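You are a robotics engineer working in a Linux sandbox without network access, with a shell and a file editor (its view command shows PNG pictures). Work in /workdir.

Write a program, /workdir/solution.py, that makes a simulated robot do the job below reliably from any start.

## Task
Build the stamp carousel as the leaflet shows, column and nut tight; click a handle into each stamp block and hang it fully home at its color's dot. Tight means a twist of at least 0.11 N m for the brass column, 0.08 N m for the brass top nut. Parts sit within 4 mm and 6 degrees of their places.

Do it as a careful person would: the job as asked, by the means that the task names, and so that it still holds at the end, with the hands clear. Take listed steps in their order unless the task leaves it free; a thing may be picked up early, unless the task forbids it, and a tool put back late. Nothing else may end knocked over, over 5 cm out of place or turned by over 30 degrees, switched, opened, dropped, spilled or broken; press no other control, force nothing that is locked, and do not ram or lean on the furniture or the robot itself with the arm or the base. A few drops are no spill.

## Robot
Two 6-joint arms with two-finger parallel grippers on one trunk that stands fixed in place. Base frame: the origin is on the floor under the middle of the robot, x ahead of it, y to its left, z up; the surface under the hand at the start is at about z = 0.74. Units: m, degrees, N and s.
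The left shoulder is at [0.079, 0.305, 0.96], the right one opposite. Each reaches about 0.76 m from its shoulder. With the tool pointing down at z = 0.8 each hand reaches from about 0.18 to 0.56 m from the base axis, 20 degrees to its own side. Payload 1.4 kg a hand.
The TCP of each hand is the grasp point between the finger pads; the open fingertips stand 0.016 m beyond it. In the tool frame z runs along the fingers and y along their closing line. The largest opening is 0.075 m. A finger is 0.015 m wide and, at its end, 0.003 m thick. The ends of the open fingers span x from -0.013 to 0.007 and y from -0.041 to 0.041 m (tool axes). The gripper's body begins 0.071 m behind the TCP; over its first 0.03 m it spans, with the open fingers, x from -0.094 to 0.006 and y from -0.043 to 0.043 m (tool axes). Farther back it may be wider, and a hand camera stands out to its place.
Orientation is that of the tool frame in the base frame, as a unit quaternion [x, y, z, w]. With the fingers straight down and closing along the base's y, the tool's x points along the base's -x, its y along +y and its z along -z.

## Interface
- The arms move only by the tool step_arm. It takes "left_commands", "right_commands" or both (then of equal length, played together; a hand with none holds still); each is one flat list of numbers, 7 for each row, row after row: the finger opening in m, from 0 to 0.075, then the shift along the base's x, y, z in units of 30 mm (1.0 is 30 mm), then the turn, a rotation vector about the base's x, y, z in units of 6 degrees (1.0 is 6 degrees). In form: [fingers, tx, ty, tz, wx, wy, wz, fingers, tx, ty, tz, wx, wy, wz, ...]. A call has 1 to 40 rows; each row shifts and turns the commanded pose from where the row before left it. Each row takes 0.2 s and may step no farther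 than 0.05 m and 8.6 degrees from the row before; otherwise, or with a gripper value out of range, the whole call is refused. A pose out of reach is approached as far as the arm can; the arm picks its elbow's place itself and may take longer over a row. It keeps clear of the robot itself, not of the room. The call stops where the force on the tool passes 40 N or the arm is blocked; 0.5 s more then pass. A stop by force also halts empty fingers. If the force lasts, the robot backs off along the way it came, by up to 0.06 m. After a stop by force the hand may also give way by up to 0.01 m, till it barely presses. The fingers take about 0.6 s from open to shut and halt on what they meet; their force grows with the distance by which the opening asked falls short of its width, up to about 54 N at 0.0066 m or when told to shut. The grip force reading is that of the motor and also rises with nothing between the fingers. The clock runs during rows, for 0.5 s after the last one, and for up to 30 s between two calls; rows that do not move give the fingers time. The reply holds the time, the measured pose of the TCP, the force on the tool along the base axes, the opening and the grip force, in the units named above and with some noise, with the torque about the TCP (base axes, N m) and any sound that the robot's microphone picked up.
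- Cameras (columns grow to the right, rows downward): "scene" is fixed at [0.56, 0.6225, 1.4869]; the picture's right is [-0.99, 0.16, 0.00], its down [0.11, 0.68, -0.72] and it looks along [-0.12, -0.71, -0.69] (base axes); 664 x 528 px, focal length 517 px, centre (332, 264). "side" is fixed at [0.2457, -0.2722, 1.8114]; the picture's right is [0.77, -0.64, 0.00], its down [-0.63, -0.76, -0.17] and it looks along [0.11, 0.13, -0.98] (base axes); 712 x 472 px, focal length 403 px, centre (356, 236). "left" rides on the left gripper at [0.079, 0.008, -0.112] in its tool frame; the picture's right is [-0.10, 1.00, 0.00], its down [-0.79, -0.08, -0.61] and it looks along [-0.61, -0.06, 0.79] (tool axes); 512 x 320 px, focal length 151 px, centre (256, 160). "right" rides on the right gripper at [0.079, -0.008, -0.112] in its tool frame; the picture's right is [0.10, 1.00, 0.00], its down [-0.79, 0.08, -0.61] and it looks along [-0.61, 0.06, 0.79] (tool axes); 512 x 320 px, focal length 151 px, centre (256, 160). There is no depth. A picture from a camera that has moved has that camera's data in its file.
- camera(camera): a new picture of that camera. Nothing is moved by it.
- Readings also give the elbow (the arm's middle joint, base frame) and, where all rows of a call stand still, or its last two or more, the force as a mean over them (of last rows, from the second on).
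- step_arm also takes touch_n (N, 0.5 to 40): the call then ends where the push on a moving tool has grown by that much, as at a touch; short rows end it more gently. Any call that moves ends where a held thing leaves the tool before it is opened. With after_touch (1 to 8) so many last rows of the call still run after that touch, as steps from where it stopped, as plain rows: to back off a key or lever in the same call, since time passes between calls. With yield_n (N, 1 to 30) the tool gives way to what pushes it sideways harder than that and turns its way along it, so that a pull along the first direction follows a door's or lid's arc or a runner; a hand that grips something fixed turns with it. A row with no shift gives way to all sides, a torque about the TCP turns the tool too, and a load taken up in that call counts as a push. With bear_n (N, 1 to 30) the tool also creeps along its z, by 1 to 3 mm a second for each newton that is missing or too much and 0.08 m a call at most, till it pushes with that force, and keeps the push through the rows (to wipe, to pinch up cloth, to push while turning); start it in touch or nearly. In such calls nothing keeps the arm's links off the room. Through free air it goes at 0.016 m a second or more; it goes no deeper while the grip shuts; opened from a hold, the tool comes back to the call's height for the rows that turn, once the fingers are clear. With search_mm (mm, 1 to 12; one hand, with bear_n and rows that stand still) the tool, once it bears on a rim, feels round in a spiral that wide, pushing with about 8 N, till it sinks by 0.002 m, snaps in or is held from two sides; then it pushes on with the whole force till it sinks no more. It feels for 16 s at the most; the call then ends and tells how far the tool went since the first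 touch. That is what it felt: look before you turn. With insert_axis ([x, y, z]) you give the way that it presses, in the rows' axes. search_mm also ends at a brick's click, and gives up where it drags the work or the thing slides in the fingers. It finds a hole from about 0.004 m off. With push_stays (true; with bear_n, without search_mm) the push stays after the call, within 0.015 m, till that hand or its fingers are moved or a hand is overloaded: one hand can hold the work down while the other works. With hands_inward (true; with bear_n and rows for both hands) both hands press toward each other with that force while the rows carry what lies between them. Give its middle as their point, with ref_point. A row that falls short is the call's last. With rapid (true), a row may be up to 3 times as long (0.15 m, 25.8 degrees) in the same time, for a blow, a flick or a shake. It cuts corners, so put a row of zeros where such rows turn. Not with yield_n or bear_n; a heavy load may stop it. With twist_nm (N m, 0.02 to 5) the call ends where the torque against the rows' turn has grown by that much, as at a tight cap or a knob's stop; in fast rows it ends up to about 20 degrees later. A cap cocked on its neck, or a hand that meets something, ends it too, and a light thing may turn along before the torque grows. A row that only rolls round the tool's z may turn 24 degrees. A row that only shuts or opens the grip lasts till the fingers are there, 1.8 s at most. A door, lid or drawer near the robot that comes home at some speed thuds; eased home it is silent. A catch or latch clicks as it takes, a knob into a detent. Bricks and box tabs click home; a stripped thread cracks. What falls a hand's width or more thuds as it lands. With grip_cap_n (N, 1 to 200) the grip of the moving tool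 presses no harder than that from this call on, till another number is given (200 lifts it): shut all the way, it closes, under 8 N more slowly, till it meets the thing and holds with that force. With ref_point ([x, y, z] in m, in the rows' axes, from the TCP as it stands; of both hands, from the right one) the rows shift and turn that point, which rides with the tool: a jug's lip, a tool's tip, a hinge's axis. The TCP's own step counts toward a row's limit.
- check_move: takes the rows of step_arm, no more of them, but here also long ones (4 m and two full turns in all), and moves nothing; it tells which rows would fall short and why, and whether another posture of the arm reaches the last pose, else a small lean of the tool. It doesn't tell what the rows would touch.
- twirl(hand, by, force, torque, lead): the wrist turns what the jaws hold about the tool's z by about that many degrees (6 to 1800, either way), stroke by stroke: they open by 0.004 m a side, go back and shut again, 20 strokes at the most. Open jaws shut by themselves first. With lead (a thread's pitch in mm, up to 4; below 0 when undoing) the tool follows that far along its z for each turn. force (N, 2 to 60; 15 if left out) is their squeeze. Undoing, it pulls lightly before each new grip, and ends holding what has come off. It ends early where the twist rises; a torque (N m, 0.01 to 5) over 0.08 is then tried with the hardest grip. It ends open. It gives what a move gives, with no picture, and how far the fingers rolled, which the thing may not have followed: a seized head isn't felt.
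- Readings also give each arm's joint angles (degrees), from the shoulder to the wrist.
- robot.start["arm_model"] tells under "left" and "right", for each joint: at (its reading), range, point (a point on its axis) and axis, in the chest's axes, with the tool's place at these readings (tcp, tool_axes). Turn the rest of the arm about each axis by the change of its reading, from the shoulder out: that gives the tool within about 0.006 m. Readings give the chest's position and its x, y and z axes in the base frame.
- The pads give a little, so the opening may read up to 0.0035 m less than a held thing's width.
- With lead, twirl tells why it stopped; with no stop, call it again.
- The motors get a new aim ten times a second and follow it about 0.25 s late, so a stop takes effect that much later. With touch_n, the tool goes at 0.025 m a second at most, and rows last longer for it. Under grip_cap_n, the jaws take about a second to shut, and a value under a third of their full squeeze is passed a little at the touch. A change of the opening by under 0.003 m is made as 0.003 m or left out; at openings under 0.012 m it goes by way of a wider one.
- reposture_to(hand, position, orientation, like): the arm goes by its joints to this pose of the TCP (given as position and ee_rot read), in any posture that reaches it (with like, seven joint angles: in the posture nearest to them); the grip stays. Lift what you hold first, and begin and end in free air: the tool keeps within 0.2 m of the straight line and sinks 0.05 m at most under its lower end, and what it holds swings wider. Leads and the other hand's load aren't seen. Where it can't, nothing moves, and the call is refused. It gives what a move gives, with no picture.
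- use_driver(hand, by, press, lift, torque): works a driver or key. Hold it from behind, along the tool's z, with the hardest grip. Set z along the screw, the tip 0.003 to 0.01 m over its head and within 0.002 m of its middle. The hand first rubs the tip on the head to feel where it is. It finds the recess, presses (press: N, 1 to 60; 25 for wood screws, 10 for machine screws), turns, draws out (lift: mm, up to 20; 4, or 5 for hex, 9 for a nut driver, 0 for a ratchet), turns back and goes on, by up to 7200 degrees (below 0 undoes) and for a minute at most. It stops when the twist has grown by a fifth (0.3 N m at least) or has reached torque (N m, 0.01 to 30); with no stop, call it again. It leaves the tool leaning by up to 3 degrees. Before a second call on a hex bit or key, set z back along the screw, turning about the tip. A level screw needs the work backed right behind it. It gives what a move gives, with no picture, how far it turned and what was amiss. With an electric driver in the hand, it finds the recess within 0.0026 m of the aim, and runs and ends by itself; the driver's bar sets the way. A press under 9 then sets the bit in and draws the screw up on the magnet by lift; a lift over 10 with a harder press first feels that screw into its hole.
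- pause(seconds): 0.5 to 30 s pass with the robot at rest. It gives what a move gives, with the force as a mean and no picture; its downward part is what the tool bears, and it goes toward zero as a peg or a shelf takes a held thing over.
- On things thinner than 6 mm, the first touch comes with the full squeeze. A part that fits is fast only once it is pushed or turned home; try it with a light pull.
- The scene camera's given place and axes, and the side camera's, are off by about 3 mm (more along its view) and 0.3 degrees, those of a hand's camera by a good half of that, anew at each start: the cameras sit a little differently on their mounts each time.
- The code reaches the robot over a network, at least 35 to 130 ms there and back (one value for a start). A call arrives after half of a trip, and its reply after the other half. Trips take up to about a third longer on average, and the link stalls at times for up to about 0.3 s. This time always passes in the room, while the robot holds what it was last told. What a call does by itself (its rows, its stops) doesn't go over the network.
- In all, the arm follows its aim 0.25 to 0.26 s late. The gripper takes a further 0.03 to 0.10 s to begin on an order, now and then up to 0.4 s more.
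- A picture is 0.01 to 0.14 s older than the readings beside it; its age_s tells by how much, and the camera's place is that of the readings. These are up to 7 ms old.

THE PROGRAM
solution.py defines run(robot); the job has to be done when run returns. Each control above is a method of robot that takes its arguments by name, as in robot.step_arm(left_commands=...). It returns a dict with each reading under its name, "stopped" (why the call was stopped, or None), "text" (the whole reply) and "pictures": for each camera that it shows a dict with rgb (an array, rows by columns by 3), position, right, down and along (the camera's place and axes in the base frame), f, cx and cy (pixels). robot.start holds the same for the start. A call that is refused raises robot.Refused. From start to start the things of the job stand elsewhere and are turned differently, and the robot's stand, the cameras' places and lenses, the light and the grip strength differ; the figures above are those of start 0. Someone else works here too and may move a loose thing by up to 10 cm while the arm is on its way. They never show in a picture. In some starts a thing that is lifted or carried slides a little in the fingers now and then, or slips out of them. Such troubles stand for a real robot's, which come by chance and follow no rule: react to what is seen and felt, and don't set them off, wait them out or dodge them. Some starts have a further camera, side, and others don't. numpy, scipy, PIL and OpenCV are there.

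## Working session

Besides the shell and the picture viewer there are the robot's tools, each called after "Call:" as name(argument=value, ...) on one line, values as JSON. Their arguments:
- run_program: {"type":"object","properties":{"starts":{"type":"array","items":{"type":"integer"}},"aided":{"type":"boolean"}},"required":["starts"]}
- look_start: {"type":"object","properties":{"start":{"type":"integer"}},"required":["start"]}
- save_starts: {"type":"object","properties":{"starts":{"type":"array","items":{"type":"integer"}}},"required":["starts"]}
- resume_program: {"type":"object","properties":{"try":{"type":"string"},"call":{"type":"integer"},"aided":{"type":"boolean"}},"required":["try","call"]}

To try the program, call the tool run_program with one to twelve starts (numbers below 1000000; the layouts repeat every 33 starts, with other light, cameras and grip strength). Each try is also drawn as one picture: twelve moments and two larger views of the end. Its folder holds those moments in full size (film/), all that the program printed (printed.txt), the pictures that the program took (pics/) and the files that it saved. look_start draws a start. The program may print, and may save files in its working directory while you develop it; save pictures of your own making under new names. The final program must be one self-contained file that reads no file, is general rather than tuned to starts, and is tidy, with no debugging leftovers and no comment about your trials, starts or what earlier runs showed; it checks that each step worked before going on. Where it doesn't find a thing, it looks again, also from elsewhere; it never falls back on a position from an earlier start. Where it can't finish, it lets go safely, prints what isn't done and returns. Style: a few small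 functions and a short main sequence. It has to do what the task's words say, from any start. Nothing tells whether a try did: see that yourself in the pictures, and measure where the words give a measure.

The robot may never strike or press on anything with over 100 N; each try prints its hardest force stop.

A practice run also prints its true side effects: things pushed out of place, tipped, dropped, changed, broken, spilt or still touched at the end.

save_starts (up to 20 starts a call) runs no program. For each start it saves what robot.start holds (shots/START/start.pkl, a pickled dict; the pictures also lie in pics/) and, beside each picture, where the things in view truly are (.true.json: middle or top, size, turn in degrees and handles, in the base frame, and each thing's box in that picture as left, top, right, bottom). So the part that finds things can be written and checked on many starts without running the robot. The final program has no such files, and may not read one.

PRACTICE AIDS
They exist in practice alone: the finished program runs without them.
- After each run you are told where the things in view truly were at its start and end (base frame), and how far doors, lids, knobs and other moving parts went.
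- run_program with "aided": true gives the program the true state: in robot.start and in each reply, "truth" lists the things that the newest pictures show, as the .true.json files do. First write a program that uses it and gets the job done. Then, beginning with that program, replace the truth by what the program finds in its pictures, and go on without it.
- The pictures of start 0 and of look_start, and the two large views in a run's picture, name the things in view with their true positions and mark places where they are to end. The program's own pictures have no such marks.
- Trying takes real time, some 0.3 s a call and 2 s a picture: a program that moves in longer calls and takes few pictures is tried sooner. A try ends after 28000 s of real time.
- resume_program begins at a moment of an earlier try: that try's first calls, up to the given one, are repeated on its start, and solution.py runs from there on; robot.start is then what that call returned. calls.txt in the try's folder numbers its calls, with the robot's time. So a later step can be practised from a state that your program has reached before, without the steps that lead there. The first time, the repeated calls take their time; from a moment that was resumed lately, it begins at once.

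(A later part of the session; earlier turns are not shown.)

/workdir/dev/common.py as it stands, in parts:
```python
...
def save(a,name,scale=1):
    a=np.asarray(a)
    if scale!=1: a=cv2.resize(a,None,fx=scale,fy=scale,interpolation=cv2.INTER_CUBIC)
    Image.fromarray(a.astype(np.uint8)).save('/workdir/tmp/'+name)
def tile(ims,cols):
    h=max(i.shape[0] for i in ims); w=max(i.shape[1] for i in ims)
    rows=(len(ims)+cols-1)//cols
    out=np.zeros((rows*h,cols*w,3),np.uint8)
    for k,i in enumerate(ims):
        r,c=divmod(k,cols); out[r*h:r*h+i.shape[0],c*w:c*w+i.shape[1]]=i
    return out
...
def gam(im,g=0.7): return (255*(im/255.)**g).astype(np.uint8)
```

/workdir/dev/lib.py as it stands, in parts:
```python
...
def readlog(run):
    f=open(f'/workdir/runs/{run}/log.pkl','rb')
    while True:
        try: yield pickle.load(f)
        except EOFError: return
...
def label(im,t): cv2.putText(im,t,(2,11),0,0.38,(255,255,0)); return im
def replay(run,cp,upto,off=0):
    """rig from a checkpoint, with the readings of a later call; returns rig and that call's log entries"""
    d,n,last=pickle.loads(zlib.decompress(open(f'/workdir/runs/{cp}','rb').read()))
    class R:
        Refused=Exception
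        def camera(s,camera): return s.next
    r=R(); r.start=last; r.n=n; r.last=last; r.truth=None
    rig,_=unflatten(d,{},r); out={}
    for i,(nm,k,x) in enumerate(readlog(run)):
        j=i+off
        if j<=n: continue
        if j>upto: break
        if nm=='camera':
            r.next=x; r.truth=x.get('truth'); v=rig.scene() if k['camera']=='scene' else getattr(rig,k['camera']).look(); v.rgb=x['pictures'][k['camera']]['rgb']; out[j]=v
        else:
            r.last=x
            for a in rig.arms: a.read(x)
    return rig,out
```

Call:
run_program(starts=[0,4,5,6,7,8,11,12,13,15,21,31], aided=true)

```text
start 0: the program ran to its end; ended at 1611 s after 957 calls; force stops 0; side effects: none; picture: runs/031_start0/film.png
truly, at the start (base frame, m): carousel foot middle [0.411, -0.119, 0.755], turned 92.0 degrees; slotted wheel middle [0.576, -0.345, 0.751], turned -180.0 degrees; red stamp block middle [0.566, 0.105, 0.75], turned -48.0 degrees; orange stamp block middle [0.419, 0.223, 0.75], turned -15.0 degrees; yellow stamp block middle [0.485, 0.044, 0.75], turned -45.0 degrees; green stamp block middle [0.326, 0.028, 0.75], turned -67.0 degrees; blue stamp block middle [0.478, 0.119, 0.75], turned -121.0 degrees; purple stamp block middle [0.573, 0.261, 0.75], turned -67.0 degrees; brass column middle [0.581, -0.061, 0.754], turned -106.0 degrees; brass top nut middle [0.39, -0.495, 0.752], turned 110.0 degrees; stamp handle middle [0.279, -0.242, 0.752], turned 129.0 degrees; stamp handle middle [0.354, -0.36, 0.774], turned -90.0 degrees; stamp handle middle [0.265, -0.362, 0.752], turned -156.0 degrees; stamp handle middle [0.366, -0.22, 0.752], turned 129.0 degrees; stamp handle middle [0.41, -0.36, 0.774], turned -90.0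 degrees; stamp handle middle [0.41, -0.415, 0.774], turned -90.0 degrees
truly, at the end (base frame, m): carousel foot middle [0.402, -0.099, 0.755], turned 74.0 degrees; slotted wheel middle [0.402, -0.1, 0.856], turned -128.0 degrees; red stamp block middle [0.358, -0.066, 0.809], turned -15.0 degrees; orange stamp block middle [0.41, -0.045, 0.809], turned -56.0 degrees; yellow stamp block middle [0.454, -0.08, 0.809], turned 0.0 degrees; green stamp block middle [0.445, -0.134, 0.809], turned -145.0 degrees; blue stamp block middle [0.394, -0.154, 0.809], turned -122.0 degrees; purple stamp block middle [0.351, -0.12, 0.809], turned -126.0 degrees; brass column middle [0.402, -0.099, 0.819], turned 2.0 degrees; brass top nut middle [0.402, -0.099, 0.88], turned -118.0 degrees; stamp handle middle [0.351, -0.12, 0.841], turned 177.0 degrees; stamp handle middle [0.445, -0.134, 0.841], turned -108.0 degrees; stamp handle middle [0.41, -0.045, 0.841], turned -112.0 degrees; stamp handle middle [0.394, -0.154, 0.841], turned 7.0 degrees; stamp handle middle [0.358, -0.066, 0.841], turned 68.0 degrees; stamp handle middle [0.454, -0.08, 0.841], turned 49.0 degrees
Trouble: the right arm stopped: stopped in row 8 (right hand): the held thing left the tool; the commanded pose is now the measured one
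DONE

start 4: the program ran to its end; ended at 2252 s after 1206 calls; force stops 0; side effects: none; picture: runs/031_start4/film.png
truly, at the start (base frame, m): carousel foot middle [0.362, -0.016, 0.755], turned -92.0 degrees; slotted wheel middle [0.619, -0.354, 0.751], turned 78.0 degrees; red stamp block middle [0.521, 0.199, 0.75], turned -159.0 degrees; orange stamp block middle [0.401, 0.33, 0.75], turned -80.0 degrees; yellow stamp block middle [0.496, 0.066, 0.75], turned 21.0 degrees; green stamp block middle [0.358, 0.1, 0.75], turned -141.0 degrees; blue stamp block middle [0.313, 0.195, 0.75], turned 167.0 degrees; purple stamp block middle [0.474, 0.324, 0.75], turned 25.0 degrees; brass column middle [0.51, -0.034, 0.754], turned -65.0 degrees; brass top nut middle [0.484, -0.504, 0.752], turned 24.0 degrees; stamp handle middle [0.289, -0.138, 0.752], turned 96.0 degrees; stamp handle middle [0.298, -0.256, 0.755], turned 173.0 degrees; stamp handle middle [0.395, -0.411, 0.752], turned -86.0 degrees; stamp handle middle [0.403, -0.115, 0.752], turned -175.0 degrees; stamp handle middle [0.398, -0.26, 0.774], turned -90.0 degrees; stamp handle middle [0.409, -0.351, 0.751], turned -46.0 degrees
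truly, at the end (base frame, m): carousel foot middle [0.397, 0.151, 0.755], turned -130.0 degrees; slotted wheel middle [0.397, 0.152, 0.856], turned 142.0 degrees; red stamp block middle [0.431, 0.195, 0.809], turned 132.0 degrees; orange stamp block middle [0.451, 0.143, 0.809], turned -178.0 degrees; yellow stamp block middle [0.418, 0.101, 0.809], turned 113.0 degrees; green stamp block middle [0.364, 0.108, 0.809], turned -152.0 degrees; blue stamp block middle [0.342, 0.159, 0.809], turned -171.0 degrees; purple stamp block middle [0.376, 0.202, 0.809], turned 31.0 degrees; brass column middle [0.397, 0.151, 0.819], turned 141.0 degrees; brass top nut middle [0.397, 0.151, 0.88], turned -154.0 degrees; stamp handle middle [0.431, 0.195, 0.841], turned 94.0 degrees; stamp handle middle [0.418, 0.101, 0.841], turned -33.0 degrees; stamp handle middle [0.342, 0.159, 0.841], turned 28.0 degrees; stamp handle middle [0.451, 0.143, 0.841], turned 177.0 degrees; stamp handle middle [0.376, 0.202, 0.841], turned 23.0 degrees; stamp handle middle [0.364, 0.108, 0.841], turned -3.0 degrees
Trouble: the right arm stopped: stopped in row 4 (right hand): the held thing left the tool; the commanded pose is now the measured one
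Trouble: the right arm stopped: stopped in row 21 (right hand): the held thing left the tool; the commanded pose is now the measured one
Trouble: the handle does not go in
Trouble: the left arm stopped: stopped in row 6 (left hand): the held thing left the tool; the commanded pose is now the measured one
Trouble: the handle is not where it should be
DONE

start 5: the program ran to its end; ended at 1440 s after 818 calls; force stops 0; side effects: none; picture: runs/031_start5/film.png
truly, at the start (base frame, m): carousel foot middle [0.562, -0.007, 0.755], turned -88.0 degrees; slotted wheel middle [0.598, -0.322, 0.751], turned -114.0 degrees; red stamp block middle [0.623, 0.165, 0.75], turned 104.0 degrees; orange stamp block middle [0.51, 0.362, 0.75], turned 61.0 degrees; yellow stamp block middle [0.511, 0.097, 0.75], turned -15.0 degrees; green stamp block middle [0.401, 0.096, 0.75], turned -166.0 degrees; blue stamp block middle [0.537, 0.171, 0.75], turned 108.0 degrees; purple stamp block middle [0.517, 0.274, 0.75], turned -130.0 degrees; brass column middle [0.584, -0.155, 0.754], turned 178.0 degrees; brass top nut middle [0.51, -0.489, 0.752], turned 125.0 degrees; stamp handle middle [0.416, -0.056, 0.752], turned -11.0 degrees; stamp handle middle [0.328, -0.249, 0.752], turned 22.0 degrees; stamp handle middle [0.397, -0.394, 0.752], turned 165.0 degrees; stamp handle middle [0.448, -0.205, 0.774], turned -90.0 degrees; stamp handle middle [0.448, -0.26, 0.774], turned -90.0 degrees; stamp handle middle [0.464, -0.4, 0.752], turned -95.0 degrees
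truly, at the end (base frame, m): carousel foot middle [0.399, 0.157, 0.755], turned -83.0 degrees; slotted wheel middle [0.399, 0.156, 0.856], turned -49.0 degrees; red stamp block middle [0.356, 0.122, 0.809], turned 82.0 degrees; orange stamp block middle [0.347, 0.173, 0.809], turned 65.0 degrees; yellow stamp block middle [0.389, 0.21, 0.809], turned 64.0 degrees; green stamp block middle [0.44, 0.193, 0.809], turned -110.0 degrees; blue stamp block middle [0.45, 0.138, 0.809], turned 104.0 degrees; purple stamp block middle [0.408, 0.102, 0.809], turned -121.0 degrees; brass column middle [0.399, 0.157, 0.819], turned -139.0 degrees; brass top nut middle [0.399, 0.157, 0.88], turned -61.0 degrees; stamp handle middle [0.408, 0.102, 0.841], turned -96.0 degrees; stamp handle middle [0.44, 0.193, 0.841], turned 23.0 degrees; stamp handle middle [0.347, 0.173, 0.841], turned -150.0 degrees; stamp handle middle [0.389, 0.21, 0.841], turned -6.0 degrees; stamp handle middle [0.356, 0.122, 0.841], turned -24.0 degrees; stamp handle middle [0.45, 0.138, 0.841], turned 43.0 degrees
DONE

start 6: the program ran to its end; ended at 693 s after 369 calls; force stops 0; side effects: none; picture: runs/031_start6/film.png
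truly, at the start (base frame, m): carousel foot middle [0.625, -0.121, 0.755], turned -79.0 degrees; slotted wheel middle [0.735, -0.414, 0.751], turned -65.0 degrees; red stamp block middle [0.658, 0.04, 0.75], turned 118.0 degrees; orange stamp block middle [0.404, 0.221, 0.75], turned -4.0 degrees; yellow stamp block middle [0.474, -0.071, 0.75], turned 98.0 degrees; green stamp block middle [0.486, 0.034, 0.75], turned 146.0 degrees; blue stamp block middle [0.574, 0.129, 0.75], turned -135.0 degrees; purple stamp block middle [0.635, 0.257, 0.75], turned -152.0 degrees; brass column middle [0.445, -0.165, 0.753], turned 111.0 degrees; brass top nut middle [0.518, -0.602, 0.752], turned -113.0 degrees; stamp handle middle [0.406, -0.053, 0.752], turned -58.0 degrees; stamp handle middle [0.394, -0.257, 0.752], turned 71.0 degrees; stamp handle middle [0.365, -0.394, 0.752], turned 127.0 degrees; stamp handle middle [0.514, -0.105, 0.751], turned 174.0 degrees; stamp handle middle [0.521, -0.309, 0.774], turned -86.0 degrees; stamp handle middle [0.525, -0.363, 0.774], turned -86.0 degrees
truly, at the end (base frame, m): carousel foot middle [0.425, 0.144, 0.755], turned -117.0 degrees; slotted wheel middle [0.425, 0.144, 0.856], turned -31.0 degrees; red stamp block middle [0.658, 0.04, 0.75], turned 118.0 degrees; orange stamp block middle [0.413, 0.414, 0.75], turned 31.0 degrees; yellow stamp block middle [0.473, -0.068, 0.75], turned 100.0 degrees; green stamp block middle [0.486, 0.034, 0.75], turned 146.0 degrees; blue stamp block middle [0.574, 0.129, 0.75], turned -135.0 degrees; purple stamp block middle [0.635, 0.257, 0.75], turned -152.0 degrees; brass column middle [0.425, 0.144, 0.819], turned 82.0 degrees; brass top nut middle [0.518, -0.602, 0.752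], turned -113.0 degrees; stamp handle middle [0.406, -0.053, 0.752], turned -58.0 degrees; stamp handle middle [0.394, -0.257, 0.752], turned 71.0 degrees; stamp handle middle [0.365, -0.394, 0.752], turned 127.0 degrees; stamp handle middle [0.496, -0.117, 0.751], turned 40.0 degrees; stamp handle middle [0.521, -0.309, 0.774], turned -86.0 degrees; stamp handle middle [0.525, -0.363, 0.774], turned -86.0 degrees
Trouble: the right arm stopped: stopped in row 6 (right hand): the arm was blocked; the commanded pose is now the measured one
Trouble: the wheel does not slide down
Trouble: the left hand missed its hold
Trouble: the wheel is not to be seen
Trouble: the wheel is not to be seen
Trouble: the wheel is not to be seen
Trouble: the wheel is not to be seen
NOT DONE put the wheel on

start 7: the program ran to its end; ended at 1708 s after 959 calls; force stops 0; side effects: none; picture: runs/031_start7/film.png
truly, at the start (base frame, m): carousel foot middle [0.538, -0.235, 0.755], turned -28.0 degrees; slotted wheel middle [0.644, -0.423, 0.751], turned 92.0 degrees; red stamp block middle [0.44, 0.085, 0.75], turned -19.0 degrees; orange stamp block middle [0.426, 0.207, 0.75], turned -105.0 degrees; yellow stamp block middle [0.526, -0.018, 0.75], turned 130.0 degrees; green stamp block middle [0.507, 0.064, 0.75], turned 175.0 degrees; blue stamp block middle [0.356, 0.128, 0.75], turned 22.0 degrees; purple stamp block middle [0.583, 0.213, 0.75], turned 48.0 degrees; brass column middle [0.473, -0.103, 0.754], turned -2.0 degrees; brass top nut middle [0.498, -0.51, 0.752], turned 58.0 degrees; stamp handle middle [0.282, -0.318, 0.752], turned 19.0 degrees; stamp handle middle [0.302, -0.366, 0.752], turned -177.0 degrees; stamp handle middle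 [0.298, -0.412, 0.752], turned 35.0 degrees; stamp handle middle [0.402, -0.247, 0.755], turned 106.0 degrees; stamp handle middle [0.402, -0.349, 0.774], turned -91.0 degrees; stamp handle middle [0.484, -0.371, 0.752], turned -139.0 degrees
truly, at the end (base frame, m): carousel foot middle [0.406, 0.14, 0.755], turned -66.0 degrees; slotted wheel middle [0.406, 0.141, 0.856], turned 158.0 degrees; red stamp block middle [0.426, 0.191, 0.809], turned -10.0 degrees; orange stamp block middle [0.461, 0.147, 0.809], turned -96.0 degrees; yellow stamp block middle [0.441, 0.098, 0.809], turned 93.0 degrees; green stamp block middle [0.384, 0.09, 0.809], turned 117.0 degrees; blue stamp block middle [0.351, 0.133, 0.809], turned 66.0 degrees; purple stamp block middle [0.373, 0.184, 0.809], turned 68.0 degrees; brass column middle [0.406, 0.14, 0.819], turned -180.0 degrees; brass top nut middle [0.406, 0.14, 0.88], turned -70.0 degrees; stamp handle middle [0.426, 0.191, 0.841], turned -54.0 degrees; stamp handle middle [0.384, 0.09, 0.841], turned 22.0 degrees; stamp handle middle [0.351, 0.133, 0.841], turned 126.0 degrees; stamp handle middle [0.441, 0.098, 0.841], turned 117.0 degrees; stamp handle middle [0.373, 0.184, 0.841], turned 22.0 degrees; stamp handle middle [0.461, 0.147, 0.841], turned -131.0 degrees
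Trouble: the right hand missed its hold
DONE

start 8: the program ran to its end; ended at 2577 s after 1664 calls; force stops 0; side effects: wj handle is still touched; picture: runs/031_start8/film.png
truly, at the start (base frame, m): carousel foot middle [0.62, -0.117, 0.755], turned 3.0 degrees; slotted wheel middle [0.596, -0.318, 0.751], turned -164.0 degrees; red stamp block middle [0.624, 0.092, 0.75], turned 95.0 degrees; orange stamp block middle [0.371, 0.295, 0.75], turned 51.0 degrees; yellow stamp block middle [0.536, 0.057, 0.75], turned 66.0 degrees; green stamp block middle [0.421, 0.047, 0.75], turned -125.0 degrees; blue stamp block middle [0.502, 0.277, 0.75], turned -78.0 degrees; purple stamp block middle [0.633, 0.269, 0.75], turned -91.0 degrees; brass column middle [0.406, -0.081, 0.754], turned -2.0 degrees; brass top nut middle [0.509, -0.467, 0.752], turned 122.0 degrees; stamp handle middle [0.379, -0.16, 0.752], turned 123.0 degrees; stamp handle middle [0.327, -0.29, 0.752], turned -54.0 degrees; stamp handle middle [0.395, -0.372, 0.774], turned -90.0 degrees; stamp handle middle [0.461, -0.168, 0.752], turned 143.0 degrees; stamp handle middle [0.451, -0.317, 0.774], turned -90.0 degrees; stamp handle middle [0.468, -0.437, 0.751], turned -172.0 degrees
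truly, at the end (base frame, m): carousel foot middle [0.408, 0.171, 0.755], turned 14.0 degrees; slotted wheel middle [0.408, 0.171, 0.856], turned -110.0 degrees; red stamp block middle [0.356, 0.189, 0.809], turned 103.0 degrees; orange stamp block middle [0.399, 0.225, 0.809], turned 45.0 degrees; yellow stamp block middle [0.363, -0.013, 0.75], turned 24.0 degrees; green stamp block middle [0.459, 0.151, 0.809], turned -89.0 degrees; blue stamp block middle [0.417, 0.117, 0.809], turned -118.0 degrees; purple stamp block middle [0.366, 0.137, 0.809], turned -123.0 degrees; brass column middle [0.408, 0.171, 0.819], turned -141.0 degrees; brass top nut middle [0.408, 0.171, 0.88], turned 10.0 degrees; stamp handle middle [0.459, 0.151, 0.841], turned -110.0 degrees; stamp handle middle [0.417, 0.117, 0.841], turned -111.0 degrees; stamp handle middle [0.366, 0.136, 0.841], turned -1.0 degrees; stamp handle middle [0.399, 0.225, 0.841], turned -109.0 degrees; stamp handle middle [0.356, 0.189, 0.841], turned -32.0 degrees; stamp handle middle [0.369, -0.007, 0.79], turned 94.0 degrees
Trouble: the handle does not go in
Trouble: the handle does not go in
Trouble: the handle does not go in
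Trouble: the handle does not go in
Trouble: the handle does not go in
Trouble: the handle does not go in
Trouble: the handle does not go in
NOT DONE click a handle into the yellow block

start 11: the program ran to its end; ended at 1992 s after 1133 calls; force stops 0; side effects: none; picture: runs/031_start11/film.png
truly, at the start (base frame, m): carousel foot middle [0.398, -0.054, 0.755], turned 148.0 degrees; slotted wheel middle [0.575, -0.413, 0.751], turned -141.0 degrees; red stamp block middle [0.663, 0.062, 0.75], turned -157.0 degrees; orange stamp block middle [0.47, 0.291, 0.75], turned -18.0 degrees; yellow stamp block middle [0.456, 0.146, 0.75], turned 68.0 degrees; green stamp block middle [0.389, 0.069, 0.75], turned -91.0 degrees; blue stamp block middle [0.329, 0.185, 0.75], turned 30.0 degrees; purple stamp block middle [0.667, 0.231, 0.75], turned 170.0 degrees; brass column middle [0.564, -0.19, 0.754], turned -161.0 degrees; brass top nut middle [0.329, -0.518, 0.752], turned -160.0 degrees; stamp handle middle [0.307, -0.179, 0.752], turned -2.0 degrees; stamp handle middle [0.279, -0.272, 0.752], turned 84.0 degrees; stamp handle middle [0.294, -0.389, 0.752], turned 106.0 degrees; stamp handle middle [0.475, -0.267, 0.752], turned 27.0 degrees; stamp handle middle [0.398, -0.255, 0.774], turned -45.0 degrees; stamp handle middle [0.37, -0.449, 0.752], turned -147.0 degrees
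truly, at the end (base frame, m): carousel foot middle [0.41, -0.103, 0.755], turned 125.0 degrees; slotted wheel middle [0.409, -0.103, 0.856], turned -82.0 degrees; red stamp block middle [0.356, -0.113, 0.809], turned 99.0 degrees; orange stamp block middle [0.375, -0.061, 0.809], turned -70.0 degrees; yellow stamp block middle [0.43, -0.052, 0.809], turned -3.0 degrees; green stamp block middle [0.464, -0.096, 0.809], turned -117.0 degrees; blue stamp block middle [0.443, -0.147, 0.809], turned 8.0 degrees; purple stamp block middle [0.389, -0.154, 0.809], turned 53.0 degrees; brass column middle [0.41, -0.103, 0.819], turned 37.0 degrees; brass top nut middle [0.41, -0.103, 0.88], turned -22.0 degrees; stamp handle middle [0.43, -0.052, 0.841], turned -145.0 degrees; stamp handle middle [0.464, -0.096, 0.841], turned -152.0 degrees; stamp handle middle [0.443, -0.147, 0.841], turned -169.0 degrees; stamp handle middle [0.375, -0.061, 0.841], turned -28.0 degrees; stamp handle middle [0.356, -0.113, 0.841], turned -59.0 degrees; stamp handle middle [0.389, -0.154, 0.841], turned 0.0 degrees
Trouble: the purple block is not where it should be
Trouble: the left arm stopped: out of reach
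Trouble: the right hand missed its hold
DONE

start 12: the program ran to its end; ended at 1773 s after 903 calls; force stops 0; side effects: none; picture: runs/031_start12/film.png
truly, at the start (base frame, m): carousel foot middle [0.639, -0.102, 0.755], turned 81.0 degrees; slotted wheel middle [0.62, -0.452, 0.751], turned -76.0 degrees; red stamp block middle [0.737, 0.167, 0.75], turned -16.0 degrees; orange stamp block middle [0.489, 0.393, 0.75], turned 82.0 degrees; yellow stamp block middle [0.514, 0.06, 0.75], turned -75.0 degrees; green stamp block middle [0.516, -0.008, 0.75], turned -60.0 degrees; blue stamp block middle [0.395, 0.127, 0.75], turned -141.0 degrees; purple stamp block middle [0.741, 0.245, 0.75], turned -11.0 degrees; brass column middle [0.397, -0.009, 0.754], turned 59.0 degrees; brass top nut middle [0.622, -0.209, 0.752], turned -62.0 degrees; stamp handle middle [0.43, -0.111, 0.752], turned 32.0 degrees; stamp handle middle [0.392, -0.31, 0.774], turned -90.0 degrees; stamp handle middle [0.422, -0.469, 0.752], turned -172.0 degrees; stamp handle middle [0.548, -0.279, 0.752], turned 175.0 degrees; stamp handle middle [0.493, -0.321, 0.752], turned -2.0 degrees; stamp handle middle [0.49, -0.436, 0.752], turned -100.0 degrees
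truly, at the end (base frame, m): carousel foot middle [0.409, 0.142, 0.755], turned 96.0 degrees; slotted wheel middle [0.409, 0.141, 0.856], turned 0.0 degrees; red stamp block middle [0.407, 0.086, 0.809], turned -50.0 degrees; orange stamp block middle [0.361, 0.114, 0.809], turned -10.0 degrees; yellow stamp block middle [0.361, 0.169, 0.809], turned -29.0 degrees; green stamp block middle [0.408, 0.196, 0.809], turned 55.0 degrees; blue stamp block middle [0.456, 0.168, 0.809], turned -128.0 degrees; purple stamp block middle [0.456, 0.114, 0.809], turned -34.0 degrees; brass column middle [0.409, 0.142, 0.819], turned 158.0 degrees; brass top nut middle [0.409, 0.142, 0.88], turned 55.0 degrees; stamp handle middle [0.361, 0.114, 0.841], turned -91.0 degrees; stamp handle middle [0.407, 0.086, 0.841], turned -22.0 degrees; stamp handle middle [0.456, 0.114, 0.841], turned -77.0 degrees; stamp handle middle [0.456, 0.168, 0.841], turned -98.0 degrees; stamp handle middle [0.361, 0.169, 0.841], turned -145.0 degrees; stamp handle middle [0.408, 0.196, 0.841], turned 75.0 degrees
Trouble: the right arm stopped: stopped in row 6 (right hand): the arm was blocked; the commanded pose is now the measured one
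Trouble: the right arm stopped: stopped in row 6 (right hand): the held thing left the tool; the commanded pose is now the measured one
Trouble: the yellow stamp is not where it should be
DONE

start 13: the program ran to its end; ended at 1619 s after 843 calls; force stops 0; side effects: wj handle is still touched; picture: runs/031_start13/film.png
truly, at the start (base frame, m): carousel foot middle [0.523, -0.024, 0.755], turned -60.0 degrees; slotted wheel middle [0.693, -0.221, 0.751], turned -93.0 degrees; red stamp block middle [0.58, 0.233, 0.75], turned -20.0 degrees; orange stamp block middle [0.366, 0.388, 0.75], turned 83.0 degrees; yellow stamp block middle [0.381, 0.072, 0.75], turned -95.0 degrees; green stamp block middle [0.495, 0.134, 0.75], turned -11.0 degrees; blue stamp block middle [0.486, 0.329, 0.75], turned -106.0 degrees; purple stamp block middle [0.363, 0.271, 0.75], turned -166.0 degrees; brass column middle [0.38, -0.031, 0.754], turned -117.0 degrees; brass top nut middle [0.527, -0.478, 0.752], turned -157.0 degrees; stamp handle middle [0.301, -0.06, 0.752], turned 97.0 degrees; stamp handle middle [0.261, -0.187, 0.752], turned 41.0 degrees; stamp handle middle [0.38, -0.384, 0.752], turned 165.0 degrees; stamp handle middle [0.487, -0.203, 0.752], turned -39.0 degrees; stamp handle middle [0.56, -0.267, 0.752], turned 49.0 degrees; stamp handle middle [0.47, -0.323, 0.751], turned 162.0 degrees
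truly, at the end (base frame, m): carousel foot middle [0.406, 0.143, 0.755], turned -78.0 degrees; slotted wheel middle [0.407, 0.144, 0.856], turned -82.0 degrees; red stamp block middle [0.353, 0.135, 0.809], turned 25.0 degrees; orange stamp block middle [0.373, 0.186, 0.809], turned 23.0 degrees; yellow stamp block middle [0.382, 0.555, 0.75], turned -20.0 degrees; green stamp block middle [0.462, 0.41, 0.75], turned -15.0 degrees; blue stamp block middle [0.486, 0.329, 0.75], turned -106.0 degrees; purple stamp block middle [0.387, 0.093, 0.809], turned 178.0 degrees; brass column middle [0.406, 0.143, 0.819], turned -110.0 degrees; brass top nut middle [0.406, 0.143, 0.88], turned -114.0 degrees; stamp handle middle [0.353, 0.135, 0.84], turned -41.0 degrees; stamp handle middle [0.463, 0.336, 0.791], turned 40.0 degrees; stamp handle middle [0.372, 0.186, 0.84], turned -149.0 degrees; stamp handle middle [0.387, 0.093, 0.84], turned -92.0 degrees; stamp handle middle [0.56, -0.267, 0.752], turned 49.0 degrees; stamp handle middle [0.47, -0.323, 0.751], turned 162.0 degrees
Trouble: the right arm stopped: stopped in row 6 (right hand): the held thing left the tool; the commanded pose is now the measured one
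Trouble: the wheel is not where it should be
Trouble: the right arm stopped: stopped in row 8 (right hand): the held thing left the tool; the commanded pose is now the measured one
Trouble: the handle does not meet the blue block
Trouble: the handle does not meet the blue block
Trouble: the handle does not meet the blue block
Trouble: the handle does not meet the blue block
Trouble: the handle does not meet the blue block
NOT DONE click a handle into the blue block

start 15: the program ran to its end; ended at 1681 s after 917 calls; force stops 0; side effects: none; picture: runs/031_start15/film.png
truly, at the start (base frame, m): carousel foot middle [0.592, 0.001, 0.755], turned -3.0 degrees; slotted wheel middle [0.712, -0.341, 0.751], turned -90.0 degrees; red stamp block middle [0.681, 0.126, 0.75], turned -91.0 degrees; orange stamp block middle [0.537, 0.277, 0.75], turned 134.0 degrees; yellow stamp block middle [0.466, 0.101, 0.75], turned 149.0 degrees; green stamp block middle [0.428, -0.006, 0.75], turned 115.0 degrees; blue stamp block middle [0.489, 0.185, 0.75], turned -144.0 degrees; purple stamp block middle [0.574, 0.121, 0.75], turned -102.0 degrees; brass column middle [0.338, -0.332, 0.753], turned 149.0 degrees; brass top nut middle [0.527, -0.425, 0.752], turned -58.0 degrees; stamp handle middle [0.381, -0.095, 0.752], turned -76.0 degrees; stamp handle middle [0.367, -0.193, 0.752], turned -87.0 degrees; stamp handle middle [0.392, -0.365, 0.774], turned -90.0 degrees; stamp handle middle [0.624, -0.136, 0.752], turned 178.0 degrees; stamp handle middle [0.543, -0.186, 0.752], turned 152.0 degrees; stamp handle middle [0.525, -0.349, 0.752], turned 170.0 degrees
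truly, at the end (base frame, m): carousel foot middle [0.404, 0.14, 0.755], turned -12.0 degrees; slotted wheel middle [0.404, 0.139, 0.856], turned -87.0 degrees; red stamp block middle [0.349, 0.135, 0.809], turned -91.0 degrees; orange stamp block middle [0.373, 0.184, 0.809], turned -6.0 degrees; yellow stamp block middle [0.428, 0.189, 0.809], turned -169.0 degrees; green stamp block middle [0.459, 0.144, 0.809], turned 140.0 degrees; blue stamp block middle [0.435, 0.094, 0.809], turned -84.0 degrees; purple stamp block middle [0.38, 0.09, 0.809], turned -70.0 degrees; brass column middle [0.404, 0.14, 0.819], turned 166.0 degrees; brass top nut middle [0.404, 0.14, 0.88], turned 138.0 degrees; stamp handle middle [0.435, 0.094, 0.841], turned -90.0 degrees; stamp handle middle [0.373, 0.184, 0.841], turned -113.0 degrees; stamp handle middle [0.349, 0.135, 0.841], turned 5.0 degrees; stamp handle middle [0.428, 0.189, 0.841], turned 18.0 degrees; stamp handle middle [0.38, 0.09, 0.841], turned -47.0 degrees; stamp handle middle [0.459, 0.144, 0.841], turned 73.0 degrees
Trouble: the left arm stopped: stopped in row 6 (left hand): the arm was blocked; the commanded pose is now the measured one
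Trouble: the column is not to be seen
Trouble: the nut is not where it should be
DONE

start 21: the program ran to its end; ended at 313 s after 142 calls; force stops 0; side effects: none; picture: runs/031_start21/film.png
truly, at the start (base frame, m): carousel foot middle [0.556, -0.212, 0.755], turned 46.0 degrees; slotted wheel middle [0.617, -0.593, 0.751], turned -60.0 degrees; red stamp block middle [0.567, 0.139, 0.75], turned 131.0 degrees; orange stamp block middle [0.404, 0.112, 0.75], turned -141.0 degrees; yellow stamp block middle [0.587, 0.001, 0.75], turned 45.0 degrees; green stamp block middle [0.519, -0.039, 0.75], turned 91.0 degrees; blue stamp block middle [0.37, 0.038, 0.75], turned -158.0 degrees; purple stamp block middle [0.677, 0.234, 0.75], turned -104.0 degrees; brass column middle [0.698, -0.038, 0.754], turned -46.0 degrees; brass top nut middle [0.467, -0.565, 0.752], turned -28.0 degrees; stamp handle middle [0.417, -0.274, 0.752], turned -107.0 degrees; stamp handle middle [0.354, -0.37, 0.751], turned 121.0 degrees; stamp handle middle [0.362, -0.536, 0.752], turned -61.0 degrees; stamp handle middle [0.493, -0.362, 0.751], turned -31.0 degrees; stamp handle middle [0.448, -0.41, 0.774], turned -90.0 degrees; stamp handle middle [0.461, -0.497, 0.757], turned -124.0 degrees
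truly, at the end (base frame, m): carousel foot middle [0.404, -0.126, 0.755], turned 166.0 degrees; slotted wheel middle [0.617, -0.593, 0.751], turned -60.0 degrees; red stamp block middle [0.567, 0.139, 0.75], turned 131.0 degrees; orange stamp block middle [0.404, 0.112, 0.75], turned -141.0 degrees; yellow stamp block middle [0.587, 0.001, 0.75], turned 45.0 degrees; green stamp block middle [0.519, -0.039, 0.75], turned 91.0 degrees; blue stamp block middle [0.37, 0.038, 0.75], turned -158.0 degrees; purple stamp block middle [0.677, 0.234, 0.75], turned -104.0 degrees; brass column middle [0.698, -0.038, 0.754], turned -46.0 degrees; brass top nut middle [0.467, -0.565, 0.752], turned -28.0 degrees; stamp handle middle [0.417, -0.274, 0.752], turned -107.0 degrees; stamp handle middle [0.354, -0.37, 0.751], turned 121.0 degrees; stamp handle middle [0.362, -0.536, 0.752], turned -61.0 degrees; stamp handle middle [0.493, -0.362, 0.751], turned -31.0 degrees; stamp handle middle [0.448, -0.41, 0.774], turned -90.0 degrees; stamp handle middle [0.461, -0.497, 0.757], turned -124.0 degrees
Trouble: no hand can take the column where it belongs
Trouble: no hand can take the column where it belongs
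Trouble: no hand can take the column where it belongs
Trouble: no hand can take the column where it belongs
Trouble: no hand can take the column where it belongs
Trouble: no hand can take the column where it belongs
NOT DONE screw the column on

start 31: the program ran to its end; ended at 1962 s after 1104 calls; force stops 0; side effects: none; picture: runs/031_start31/film.png
truly, at the start (base frame, m): carousel foot middle [0.314, 0.048, 0.755], turned -114.0 degrees; slotted wheel middle [0.563, -0.019, 0.751], turned 5.0 degrees; red stamp block middle [0.528, 0.2, 0.75], turned -53.0 degrees; orange stamp block middle [0.472, 0.29, 0.75], turned 160.0 degrees; yellow stamp block middle [0.487, 0.104, 0.75], turned 69.0 degrees; green stamp block middle [0.424, 0.174, 0.75], turned 78.0 degrees; blue stamp block middle [0.356, 0.285, 0.75], turned 11.0 degrees; purple stamp block middle [0.548, 0.303, 0.75], turned -163.0 degrees; brass column middle [0.341, -0.422, 0.754], turned 50.0 degrees; brass top nut middle [0.627, -0.156, 0.752], turned -76.0 degrees; stamp handle middle [0.331, -0.107, 0.752], turned -29.0 degrees; stamp handle middle [0.299, -0.219, 0.755], turned -170.0 degrees; stamp handle middle [0.286, -0.289, 0.752], turned 180.0 degrees; stamp handle middle [0.416, -0.165, 0.751], turned 19.0 degrees; stamp handle middle [0.575, -0.244, 0.752], turned 171.0 degrees; stamp handle middle [0.499, -0.296, 0.769], turned 115.0 degrees
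truly, at the end (base frame, m): carousel foot middle [0.407, 0.143, 0.755], turned -109.0 degrees; slotted wheel middle [0.407, 0.143, 0.856], turned 1.0 degrees; red stamp block middle [0.407, 0.088, 0.809], turned -72.0 degrees; orange stamp block middle [0.361, 0.114, 0.809], turned 104.0 degrees; yellow stamp block middle [0.36, 0.169, 0.809], turned 5.0 degrees; green stamp block middle [0.407, 0.198, 0.809], turned 146.0 degrees; blue stamp block middle [0.454, 0.172, 0.809], turned -41.0 degrees; purple stamp block middle [0.455, 0.116, 0.809], turned -176.0 degrees; brass column middle [0.407, 0.143, 0.819], turned 179.0 degrees; brass top nut middle [0.407, 0.143, 0.88], turned -7.0 degrees; stamp handle middle [0.361, 0.114, 0.841], turned -130.0 degrees; stamp handle middle [0.454, 0.172, 0.841], turned -167.0 degrees; stamp handle middle [0.407, 0.088, 0.841], turned -60.0 degrees; stamp handle middle [0.36, 0.169, 0.841], turned -12.0 degrees; stamp handle middle [0.455, 0.116, 0.841], turned -158.0 degrees; stamp handle middle [0.407, 0.198, 0.841], turned -145.0 degrees
Trouble: the right hand missed its hold
Trouble: the left arm stopped: stopped in row 7 (left hand): the held thing left the tool; the commanded pose is now the measured one
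DONE
```

```bash
cd /workdir; cat tmp/fk/*.txt | grep -E '\*\*|OUT OF|Error' | cut -c1-330; wc -l tmp/fk/*.txt | awk '$1==0{printf "%s ",$2}'; echo; grep -n "TROUBLE" runs/031_start6/notes.txt | head -3; awk '/put the wheel on/{f=1} f' runs/031_start6/notes.txt | grep -vE "meas (handle|.* block|nut)" | cut -c1-200 | head -48
```

```text
0 r [ 0.41 -0.11] t976 cpu86 foo:R5 col:LR15 whe:R4 nut:R2 han:RL3 oraS:L4 red:L3 han:R1 redS:R3 han:RL6 **click a handle into the purple block: the right hand finds no free way** **hang the purple stamp: the purple stamp is not to be seen** han:RL5 bluS:R5 han:R1 greS:R4 han:RL3 **click a handle into the yellow block: the right
1 r [ 0.32 -0.52] t75 cpu11 han:R5 foo:R5 col:R2 col:30 **screw the column on: no hand can take the column where it belongs**
15 l [0.42 0.12] t47 cpu10 yel:L1 blu:L2 foo:L10 **stand the foot in a free place: the left hand finds no free way**
16 l [0.38 0.16] t28 cpu4 foo:L7 col:30 **screw the column on: no hand can take the column where it belongs**
2 l [0.41 0.14] t1132 cpu96 blu:L2 foo:L5 col:L6 col:RL3 whe:R5 nut:R3 nut:L2 han:RL3 oraS:L3 red:L5 han:R1 redS:L3 han:RL3 purS:L3 han:RL4 **click a handle into the blue block: the left hand finds no free way** **hang the blue stamp: the blue stamp is not to be seen** gre:L3 han:R1 greS:L3 yel:R7 han:RL3 yelS:L3 **check the sta
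20 l [0.37 0.2 ] t80 cpu5 gre:L2 blu:L2 foo:L5 col:RL5 **screw the column on: the left hand finds no free way**
21 r [ 0.41 -0.12] t27 cpu4 foo:R6 col:30 **screw the column on: no hand can take the column where it belongs**
4 l [0.4  0.15] t1145 cpu81 gre:L2 blu:L2 foo:L5 col:RL4 whe:R5 nut:R2 nut:L1 han:RL2 oraS:L3 han:RL2 redS:L3 han:RL3 purS:L3 blu:L1 han:R1 bluS:L3 gre:L1 han:RL14 **click a handle into the green block: the left hand finds no free way** **hang the green stamp: the green stamp is not to be seen** han:RL2 yelS:L4 **check the stamp

19:TROUBLE the right arm stopped: stopped in row 6 (right hand): the arm was blocked; the commanded pose is now the measured one
105:TROUBLE the wheel does not slide down
125:TROUBLE the left hand missed its hold
===== put the wheel on call 212 t 419.5
  #212 t=420 route wheel cost 30.0  (0.1s)
  #212 t=420 route wheel cost 8.7 R s15 tilt53 at[-1.0 11.0] o46 c3.4 (0.1s)
  #212 t=420 route wheel cost 6.4 R s15 tilt30 at[-1.0 11.0] o46 c3.3 (0.1s)
  #212 t=420 route wheel cost 30.0  (0.2s)
  #212 t=420 route wheel cost 8.5 R s15 tilt53 at[-1.0 11.0] o46 c3.4 (0.1s)
  #212 t=420 route wheel cost 6.4 R s15 tilt30 at[-1.0 11.0] o46 c3.3 (0.3s)
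#212 t=420 pick R wheel
  #215 meas wheel sc 0.70 d[-0.2 0.9 -3.1] r1.3 at [734.6 -409.8 736.3] true-[-0.2 4.1 -3.7] tilt 0.9/0 
  #217 meas wheel sc 0.37 d[0.8 -0.1 -0.1] r0.7 at [735.4 -410.0 736.2] true-[0.6 4.0 -3.8] tilt 0.7/0 
  #222 meas wheel sc 0.21 d[0.0 0.0 0.0] r0.0 in hand [0.7 0.0 9.8] a[-0.8  0.  -0.6] true-[1.4 4.2 -1.0] tilt 1.9/1 FAILED
#222 t=438 put R
  #224 meas wheel sc 0.21 d[0.0 0.0 0.0] r0.0 in hand [0.7 0.0 9.8] a[-0.8  0.  -0.6] true-[-0.6 -0.1 0.1] tilt 0.5/0 FAILED
  #230 meas wheel sc 0.70 d[0.3 -0.4 -0.7] r0.4 at [447.1 -501.0 739.3] true-[0.2 0.1 -0.7] tilt 0.2/0 
  #230 t=451 route wheel cost 6.4 R s15 tilt30 at[-1.0 11.0] o46 c3.3 (0.6s)
#230 t=451 pick R wheel
  #232 meas wheel sc 0.75 d[0.2 -0.5 0.7] r0.5 at [447.3 -501.4 740.0] true-[0.4 -0.4 -0.0] tilt 0.2/0 
  #234 meas wheel sc 0.75 d[-0.1 1.5 0.6] r0.3 at [447.2 -499.9 740.6] true-[0.3 1.1 0.6] tilt 0.3/0 
  #241 meas wheel sc 0.61 d[-1.3 -0.3 0.6] r0.5 in hand [-0.6 -0.8 9.1] a[-0.5  -0.01 -0.87] true-[-1.1 1.9 1.3] tilt 1.4/1 
#241 t=464 seat R column
  #244 meas wheel sc 0.34 d[0.7 -0.5 0.1] r0.9 in hand [-0.6 -1.6 9.1] a[-0.49 -0.   -0.87] true-[-1.5 5.4 2.9] tilt 1.6/2 
   rim  [8.1 -5.9 1.3] [-1.9 -1.3  1.9]
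   peck [-0.8 -1.2 0.0] [-2.3 -1.7 -6.6] [1.6 2.3 0. ]
  #259 meas wheel sc 0.47 d[0.0 0.0 0.0] r0.0 at [422.9 148.5 844.5] true-[-2.1 4.5 -0.5] tilt 0.0/0 FAILED
TROUBLE the wheel does not slide down
#262 t=497 survey 
  #281 meas wheel sc 0.51 d[-11.3 2.4 -2.9] r1.1 at [411.6 150.8 865.1] true-[-13.4 6.8 20.1] tilt 0.3/0 
  #281 t=528 route wheel cost 3.0 L s15 tilt10 at[-4.0 11.0] o46 c2.9 (0.0s)
#281 t=528 pick L wheel
  #283 meas wheel sc 0.61 d[0.9 3.1 -1.4] r0.6 at [412.5 154.0 863.7] true-[-12.4 9.9 18.7] tilt 0.6/0 
  #285 meas wheel sc 0.56 d[-0.5 -0.4 -0.4] r0.4 at [412.0 153.5 863.3] true-[-12.8 9.5 18.3] tilt 0.8/0 
TROUBLE the left hand missed its hold
#293 t=549 survey 
TROUBLE the wheel is not to be seen
#312 t=579 survey 
TROUBLE the wheel is not to be seen
#331 t=617 survey 
TROUBLE the wheel is not to be seen
#350 t=654 survey 
TROUBLE the wheel is not to be seen
```

```bash
cd /workdir; awk '/handle into the yellow/{f=1} f' runs/031_start8/notes.txt | grep -vE "route" | cut -c1-190 | head -52; echo; awk '/handle into the blue/{f=1} f' runs/031_start13/notes.txt | grep -vE "route" | cut -c1-190 | head -36
```

```text
===== click a handle into the yellow block call 863 t 1502.6
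#863 t=1503 move yellow block
#863 t=1503 pick L yellow block
  #865 meas yellow block sc 0.84 d[1.1 0.2 -0.1] r0.2 at [537.3 58.5 739.3] true-[1.3 1.5 -0.2] tilt 0.1/0 
  #868 meas yellow block sc 0.83 d[0.4 -0.1 -0.3] r0.3 at [537.7 58.4 739.0] true-[1.7 1.3 -0.5] tilt 0.1/0 
  #874 meas yellow block sc 0.34 d[-1.3 -1.8 -0.7] r0.5 in hand [-5.9 -1.7 9.1] a[-0.33  0.   -0.94] true-[2.3 0.2 -1.7] tilt 1.4/1 
#874 t=1523 put L
  #876 meas yellow block sc 0.18 d[0.0 0.0 0.0] r0.0 in hand [-5.9 -1.7 9.1] a[-0.33  0.   -0.94] true-[-0.4 -1.6 -0.9] tilt 0.3/0 FAILED
  #882 meas yellow block sc 0.89 d[0.5 2.4 -0.3] r0.2 at [359.2 -10.7 739.7] true-[-0.8 0.3 0.2] tilt 0.1/0 
#882 t=1536 pick R handle
  #885 meas handle sc 0.55 d[-0.0 1.1 0.1] r1.4 at [493.3 -424.2 746.9] true-[-0.5 -0.9 -0.2] tilt 82.5/82 
  #888 meas handle sc 0.55 d[-0.1 -0.0 0.2] r0.4 at [493.3 -424.5 747.0] true-[-0.6 -1.0 -0.1] tilt 82.4/82 
  #895 meas handle sc 0.57 d[2.1 -7.7 0.9] r1.8 in hand [-3.9 -7.1 15.1] a[ 1.   -0.02 -0.04] true-[0.8 -6.0 -1.8] tilt 80.6/87 
#895 t=1559 hand_over handle
  #899 meas handle sc 0.69 d[-1.7 -1.4 1.4] r1.4 in hand [-3.4 -8.5 13.9] a[ 1.   -0.02 -0.07] true-[-4.6 0.1 -1.2] tilt 54.5/67 
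  #902 meas handle sc 0.56 d[-0.1 -0.2 0.5] r0.2 in hand [-3.2 -8.6 13.5] a[ 1.   -0.02 -0.07] true-[-5.2 0.3 -0.9] tilt 54.2/66 
#911 t=1590 seat L yellow block
  #915 meas handle sc 0.37 d[-1.0 -0.4 0.1] r0.4 in hand [-2.7 -1.1 2.5] a[-0.02  0.   -1.  ] true-[-3.5 4.2 0.9] tilt 0.5/12 
  #915 meas yellow block sc 0.96 d[-0.6 0.3 0.1] r0.1 at [358.6 -10.4 739.8] true-[-1.4 0.6 0.3] tilt 0.1/0 
   rim  [-9.1 -5.2 0.8] [ 2.  -2.7  8.1]
   peck [0.0 0.4 0.0] [0.1 0.8 0.5] [ 1.  -1.6  9.1]
   peck [-0.4 -0.8 0.0] [-1.3 -2.1 0.9] [ 2.7 -2.3  8.5]
   peck [-0.4 -0.4 0.0] [-0.8 -0.1 0.8] [-0.4  0.8  6. ]
   peck [1.2 -0.4 0.0] [2.3 -1.8 0.9] [-0.5 -0.3  4.9]
   peck [0.8 -0.4 0.0] [2.2 0.0 0.5] [-0.9  0.4  7. ]
   peck [-1.2 1.6 0.0] [2.0 -1.9 0.9] [ 0.9 -0.7  4.5]
   peck [-1.2 1.6 0.0] [0.1 -0.1 0.6] [0.1 0.5 6.2]
   peck [-1.6 1.6 0.0] [-2.5 2.3 0.7] [ 0.6 -0.5  6.7]
   peck [-0.4 2.0 0.0] [-0.5 1.0 0.8] [0.  1.  5.7]
   peck [1.2 2.0 0.0] [0.3 3.3 0.7] [ 0.3 -0.6  8. ]
   peck [-2.4 0.0 0.0] [-1.4 -0.2 0.7] [-0.8  0.3  4.5]
   peck [1.6 1.6 0.0] [0.3 2.5 0.5] [ 1.5 -0.6  8.8]
   peck [0.4 -1.6 0.0] [-0.2 -0.7 0.6] [-0.9  0.9  6. ]
   peck [1.6 1.6 0.0] [1.9 1.0 0.7] [ 0.7 -1.7  6.6]
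TROUBLE the handle does not go in
#1020 t=1724 survey 
  #1040 meas yellow block sc 0.85 d[0.6 -1.0 0.3] r0.2 at [359.3 -11.3 740.1] true-[-0.8 0.7 0.6] tilt 0.2/0 
#1040 t=1764 seat L yellow block
  #1043 meas handle sc 0.21 d[0.5 0.1 -0.5] r0.2 in hand [-3.1 -0.9 3.0] a[-0.02 -0.   -1.  ] true-[-3.7 3.2 0.9] tilt 0.8/12 
  #1043 meas yellow block sc 0.95 d[0.5 1.3 -0.0] r0.1 at [359.8 -10.0 740.1] true-[-0.2 2.0 0.6] tilt 0.2/0 
   rim  [-6.1 -8.8 0.3] [-0.3 -0.2  8.3]
   peck [0.0 0.0 0.0] [-0.8 -0.4 0.2] [-1.5  1.8  5.8]
   peck [0.8 0.4 0.0] [1.1 1.2 0.2] [-1.   0.2  6.8]
   peck [0.8 -0.8 0.0] [1.4 -0.2 0.3] [ 1.2 -0.8  9.1]
   peck [-0.8 1.2 0.0] [-0.2 1.7 0.0] [0.5 0.4 8.1]
   peck [0.0 -1.6 0.0] [-0.3 -1.3 0.2] [ 1.6 -0.7  9.4]
   peck [-1.6 0.8 0.0] [0.2 0.7 0.1] [ 0.5 -1.   8.5]
   peck [-2.0 0.8 0.0] [-2.0 0.7 0.1] [-2.6  1.6  6.5]
   peck [1.2 -2.0 0.0] [2.7 -4.0 0.2] [-0.1  0.7  5.4]
   peck [1.2 -2.0 0.0] [0.7 -2.2 0.4] [ 0.4 -0.2  6.2]
   peck [-2.4 -1.2 0.0] [-1.3 -2.6 0.3] [-0.6 -1.2  7.4]
   peck [-2.4 -0.8 0.0] [-3.1 -0.1 0.2] [0.1 0.7 7.2]

===== click a handle into the blue block call 667 t 1251.9
#667 t=1252 pick R handle
  #670 meas handle sc 0.64 d[0.1 1.3 -0.0] r0.2 at [280.8 -168.0 751.6] true-[-2.3 -0.5 0.1] tilt 88.9/90 
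  #672 meas handle sc 0.59 d[-0.0 0.3 -0.0] r0.6 at [280.9 -167.8 751.1] true-[-2.3 -0.2 -0.1] tilt 88.4/90 
  #676 meas handle sc 0.56 d[-0.8 0.1 -0.1] r0.5 in hand [-5.1 0.3 8.7] a[0.96 0.01 0.27] true-[-2.6 -1.0 -0.4] tilt 89.0/90 
#676 t=1269 hand_over handle
TROUBLE the right arm stopped: stopped in row 8 (right hand): the held thing left the tool; the commanded pose is now the measured one
#680 t=1279 survey 
  #699 meas yellow block sc 0.81 d[-0.2 0.8 0.3] r0.2 at [379.7 554.7 740.8] true-[-2.3 -0.3 1.3] tilt 0.2/0 
  #699 meas green block sc 0.92 d[0.1 0.8 0.6] r0.2 at [460.4 409.8 741.7] true-[-1.6 -0.1 2.2] tilt 0.1/0 
  #699 meas blue block sc 0.81 d[0.4 0.5 0.3] r0.1 at [484.3 329.9 740.1] true-[-1.6 0.9 0.6] tilt 0.1/0 
  #699 meas handle sc 0.63 d[-0.3 -0.2 -0.2] r0.3 at [578.8 -246.3 750.7] true-[-0.8 -1.3 -1.0] tilt 89.6/90 
  #699 meas handle sc 0.01 d[0.0 0.0 0.0] r0.0 at [365.0 -119.3 824.2] true-[41.6 13.2 55.6] tilt 89.1/180 FAILED
  #699 meas handle sc 0.63 d[0.1 -0.0 -0.1] r0.5 at [475.1 -296.8 746.8] true-[-1.8 -2.3 -0.4] tilt 82.6/82 
#699 t=1311 pick R handle
  #701 meas handle sc 0.49 d[0.1 0.7 0.0] r5.5 at [274.6 -171.9 756.1] true-[-7.8 -14.9 -15.0] tilt 94.3/180 
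  #703 meas handle sc 0.46 d[-0.5 1.1 -0.2] r6.3 at [275.5 -170.7 761.0] true-[-7.8 -13.7 -13.4] tilt 100.4/180 
  #708 meas handle sc 0.19 d[0.0 0.0 0.0] r0.0 in hand [-4.7 0.0 11.7] a[-1.    0.   -0.01] true-[-6.9 -13.7 -14.6] tilt 100.6/179 FAILED
#708 t=1336 hand_over handle
  #712 meas handle sc 0.43 d[0.1 -1.3 -1.6] r0.5 in hand [-2.8 0.2 12.0] a[-1.    0.   -0.01] true-[8.0 -5.3 -18.5] tilt 56.3/124 
  #715 meas handle sc 0.43 d[0.4 -0.3 -0.4] r1.1 in hand [-2.3 0.0 11.7] a[-1.    0.    0.01] true-[8.1 -4.7 -19.0] tilt 57.2/124 
#722 t=1363 seat L blue block
  #726 meas handle sc 0.63 d[-0.4 -1.2 -0.6] r0.4 in hand [-3.6 -1.2 5.8] a[ 0.01  0.   -1.  ] true-[16.9 -1.6 -14.1] tilt 0.9/78 
  #726 meas blue block sc 0.58 d[2.8 -1.7 -0.3] r0.2 at [487.1 328.2 739.8] true-[1.1 -0.8 0.3] tilt 0.0/0 
   rim  [-6.2 -10.6 -14.4] [-0.3 -0.6 -0.5]
TROUBLE the handle does not meet the blue block
#731 t=1383 survey 
  #751 meas yellow block sc 0.83 d[0.4 0.2 -0.1] r0.2 at [380.1 554.9 740.7] true-[-1.9 -0.1 1.2] tilt 0.2/0 
  #751 meas green block sc 0.91 d[0.0 -0.2 0.0] r0.3 at [460.4 409.7 741.8] true-[-1.6 -0.3 2.3] tilt 0.1/0 
  #751 meas blue block sc 0.76 d[-2.8 2.2 1.1] r0.2 at [484.3 330.4 740.9] true-[-1.7 1.4 1.4] tilt 0.1/0 
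  #751 meas handle sc 0.66 d[0.1 -0.3 0.0] r0.4 at [578.6 -246.4 750.9] true-[-0.8 -1.6 -1.0] tilt 89.7/90 
  #751 meas handle sc 0.65 d[-0.1 0.1 0.1] r0.8 at [474.9 -296.8 746.9] true-[-1.9 -2.2 -0.3] tilt 82.6/82 
#751 t=1422 seat L blue block
  #754 meas handle sc 0.65 d[0.5 -0.6 -0.2] r1.5 in hand [-3.8 -2.0 6.0] a[-0.02  0.01 -1.  ] true-[14.2 7.7 -14.6] tilt 1.2/78 
  #754 meas blue block sc 0.65 d[2.5 0.5 -0.4] r0.2 at [486.8 330.9 740.5] true-[0.8 1.9 1.0] tilt 0.2/0 
   rim  [-4.3 -9.5 -14.7] [-4.2 -0.7 -0.5]
```

```bash
cd /workdir; cat > dev/v23.py <<'EOF'
"""zoomed hand pictures: run:call ..."""
from lib import *
want={}
for a in sys.argv[1:]: r,c=a.split(':'); want.setdefault(r,[]).append(int(c))
ims=[]
for run,cs in want.items():
    for j,(nm,k,x) in enumerate(readlog(run.replace('/','_start'))):
        if j in cs and nm=='camera':
            im=gam(x['pictures'][k['camera']]['rgb']); h=int(os.environ.get('H',55))
            if k['camera']!='scene': cx=256+(0 if k['camera']=='left' else 0); im=im[160-h-10:160+h-10,cx-h:cx+h]
            ims.append(label(cv2.resize(im,(260,260),interpolation=cv2.INTER_CUBIC),f'{run}#{j} {k["camera"]}'))
        if j>max(cs): break
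save(tile(ims,5),'n1.png')
EOF
python dev/v23.py 031/8:888 031/8:895 031/8:901 031/8:902 031/8:915 031/13:701 031/13:708 031/13:714 031/13:715 031/13:726
```

```text
(no output)
```

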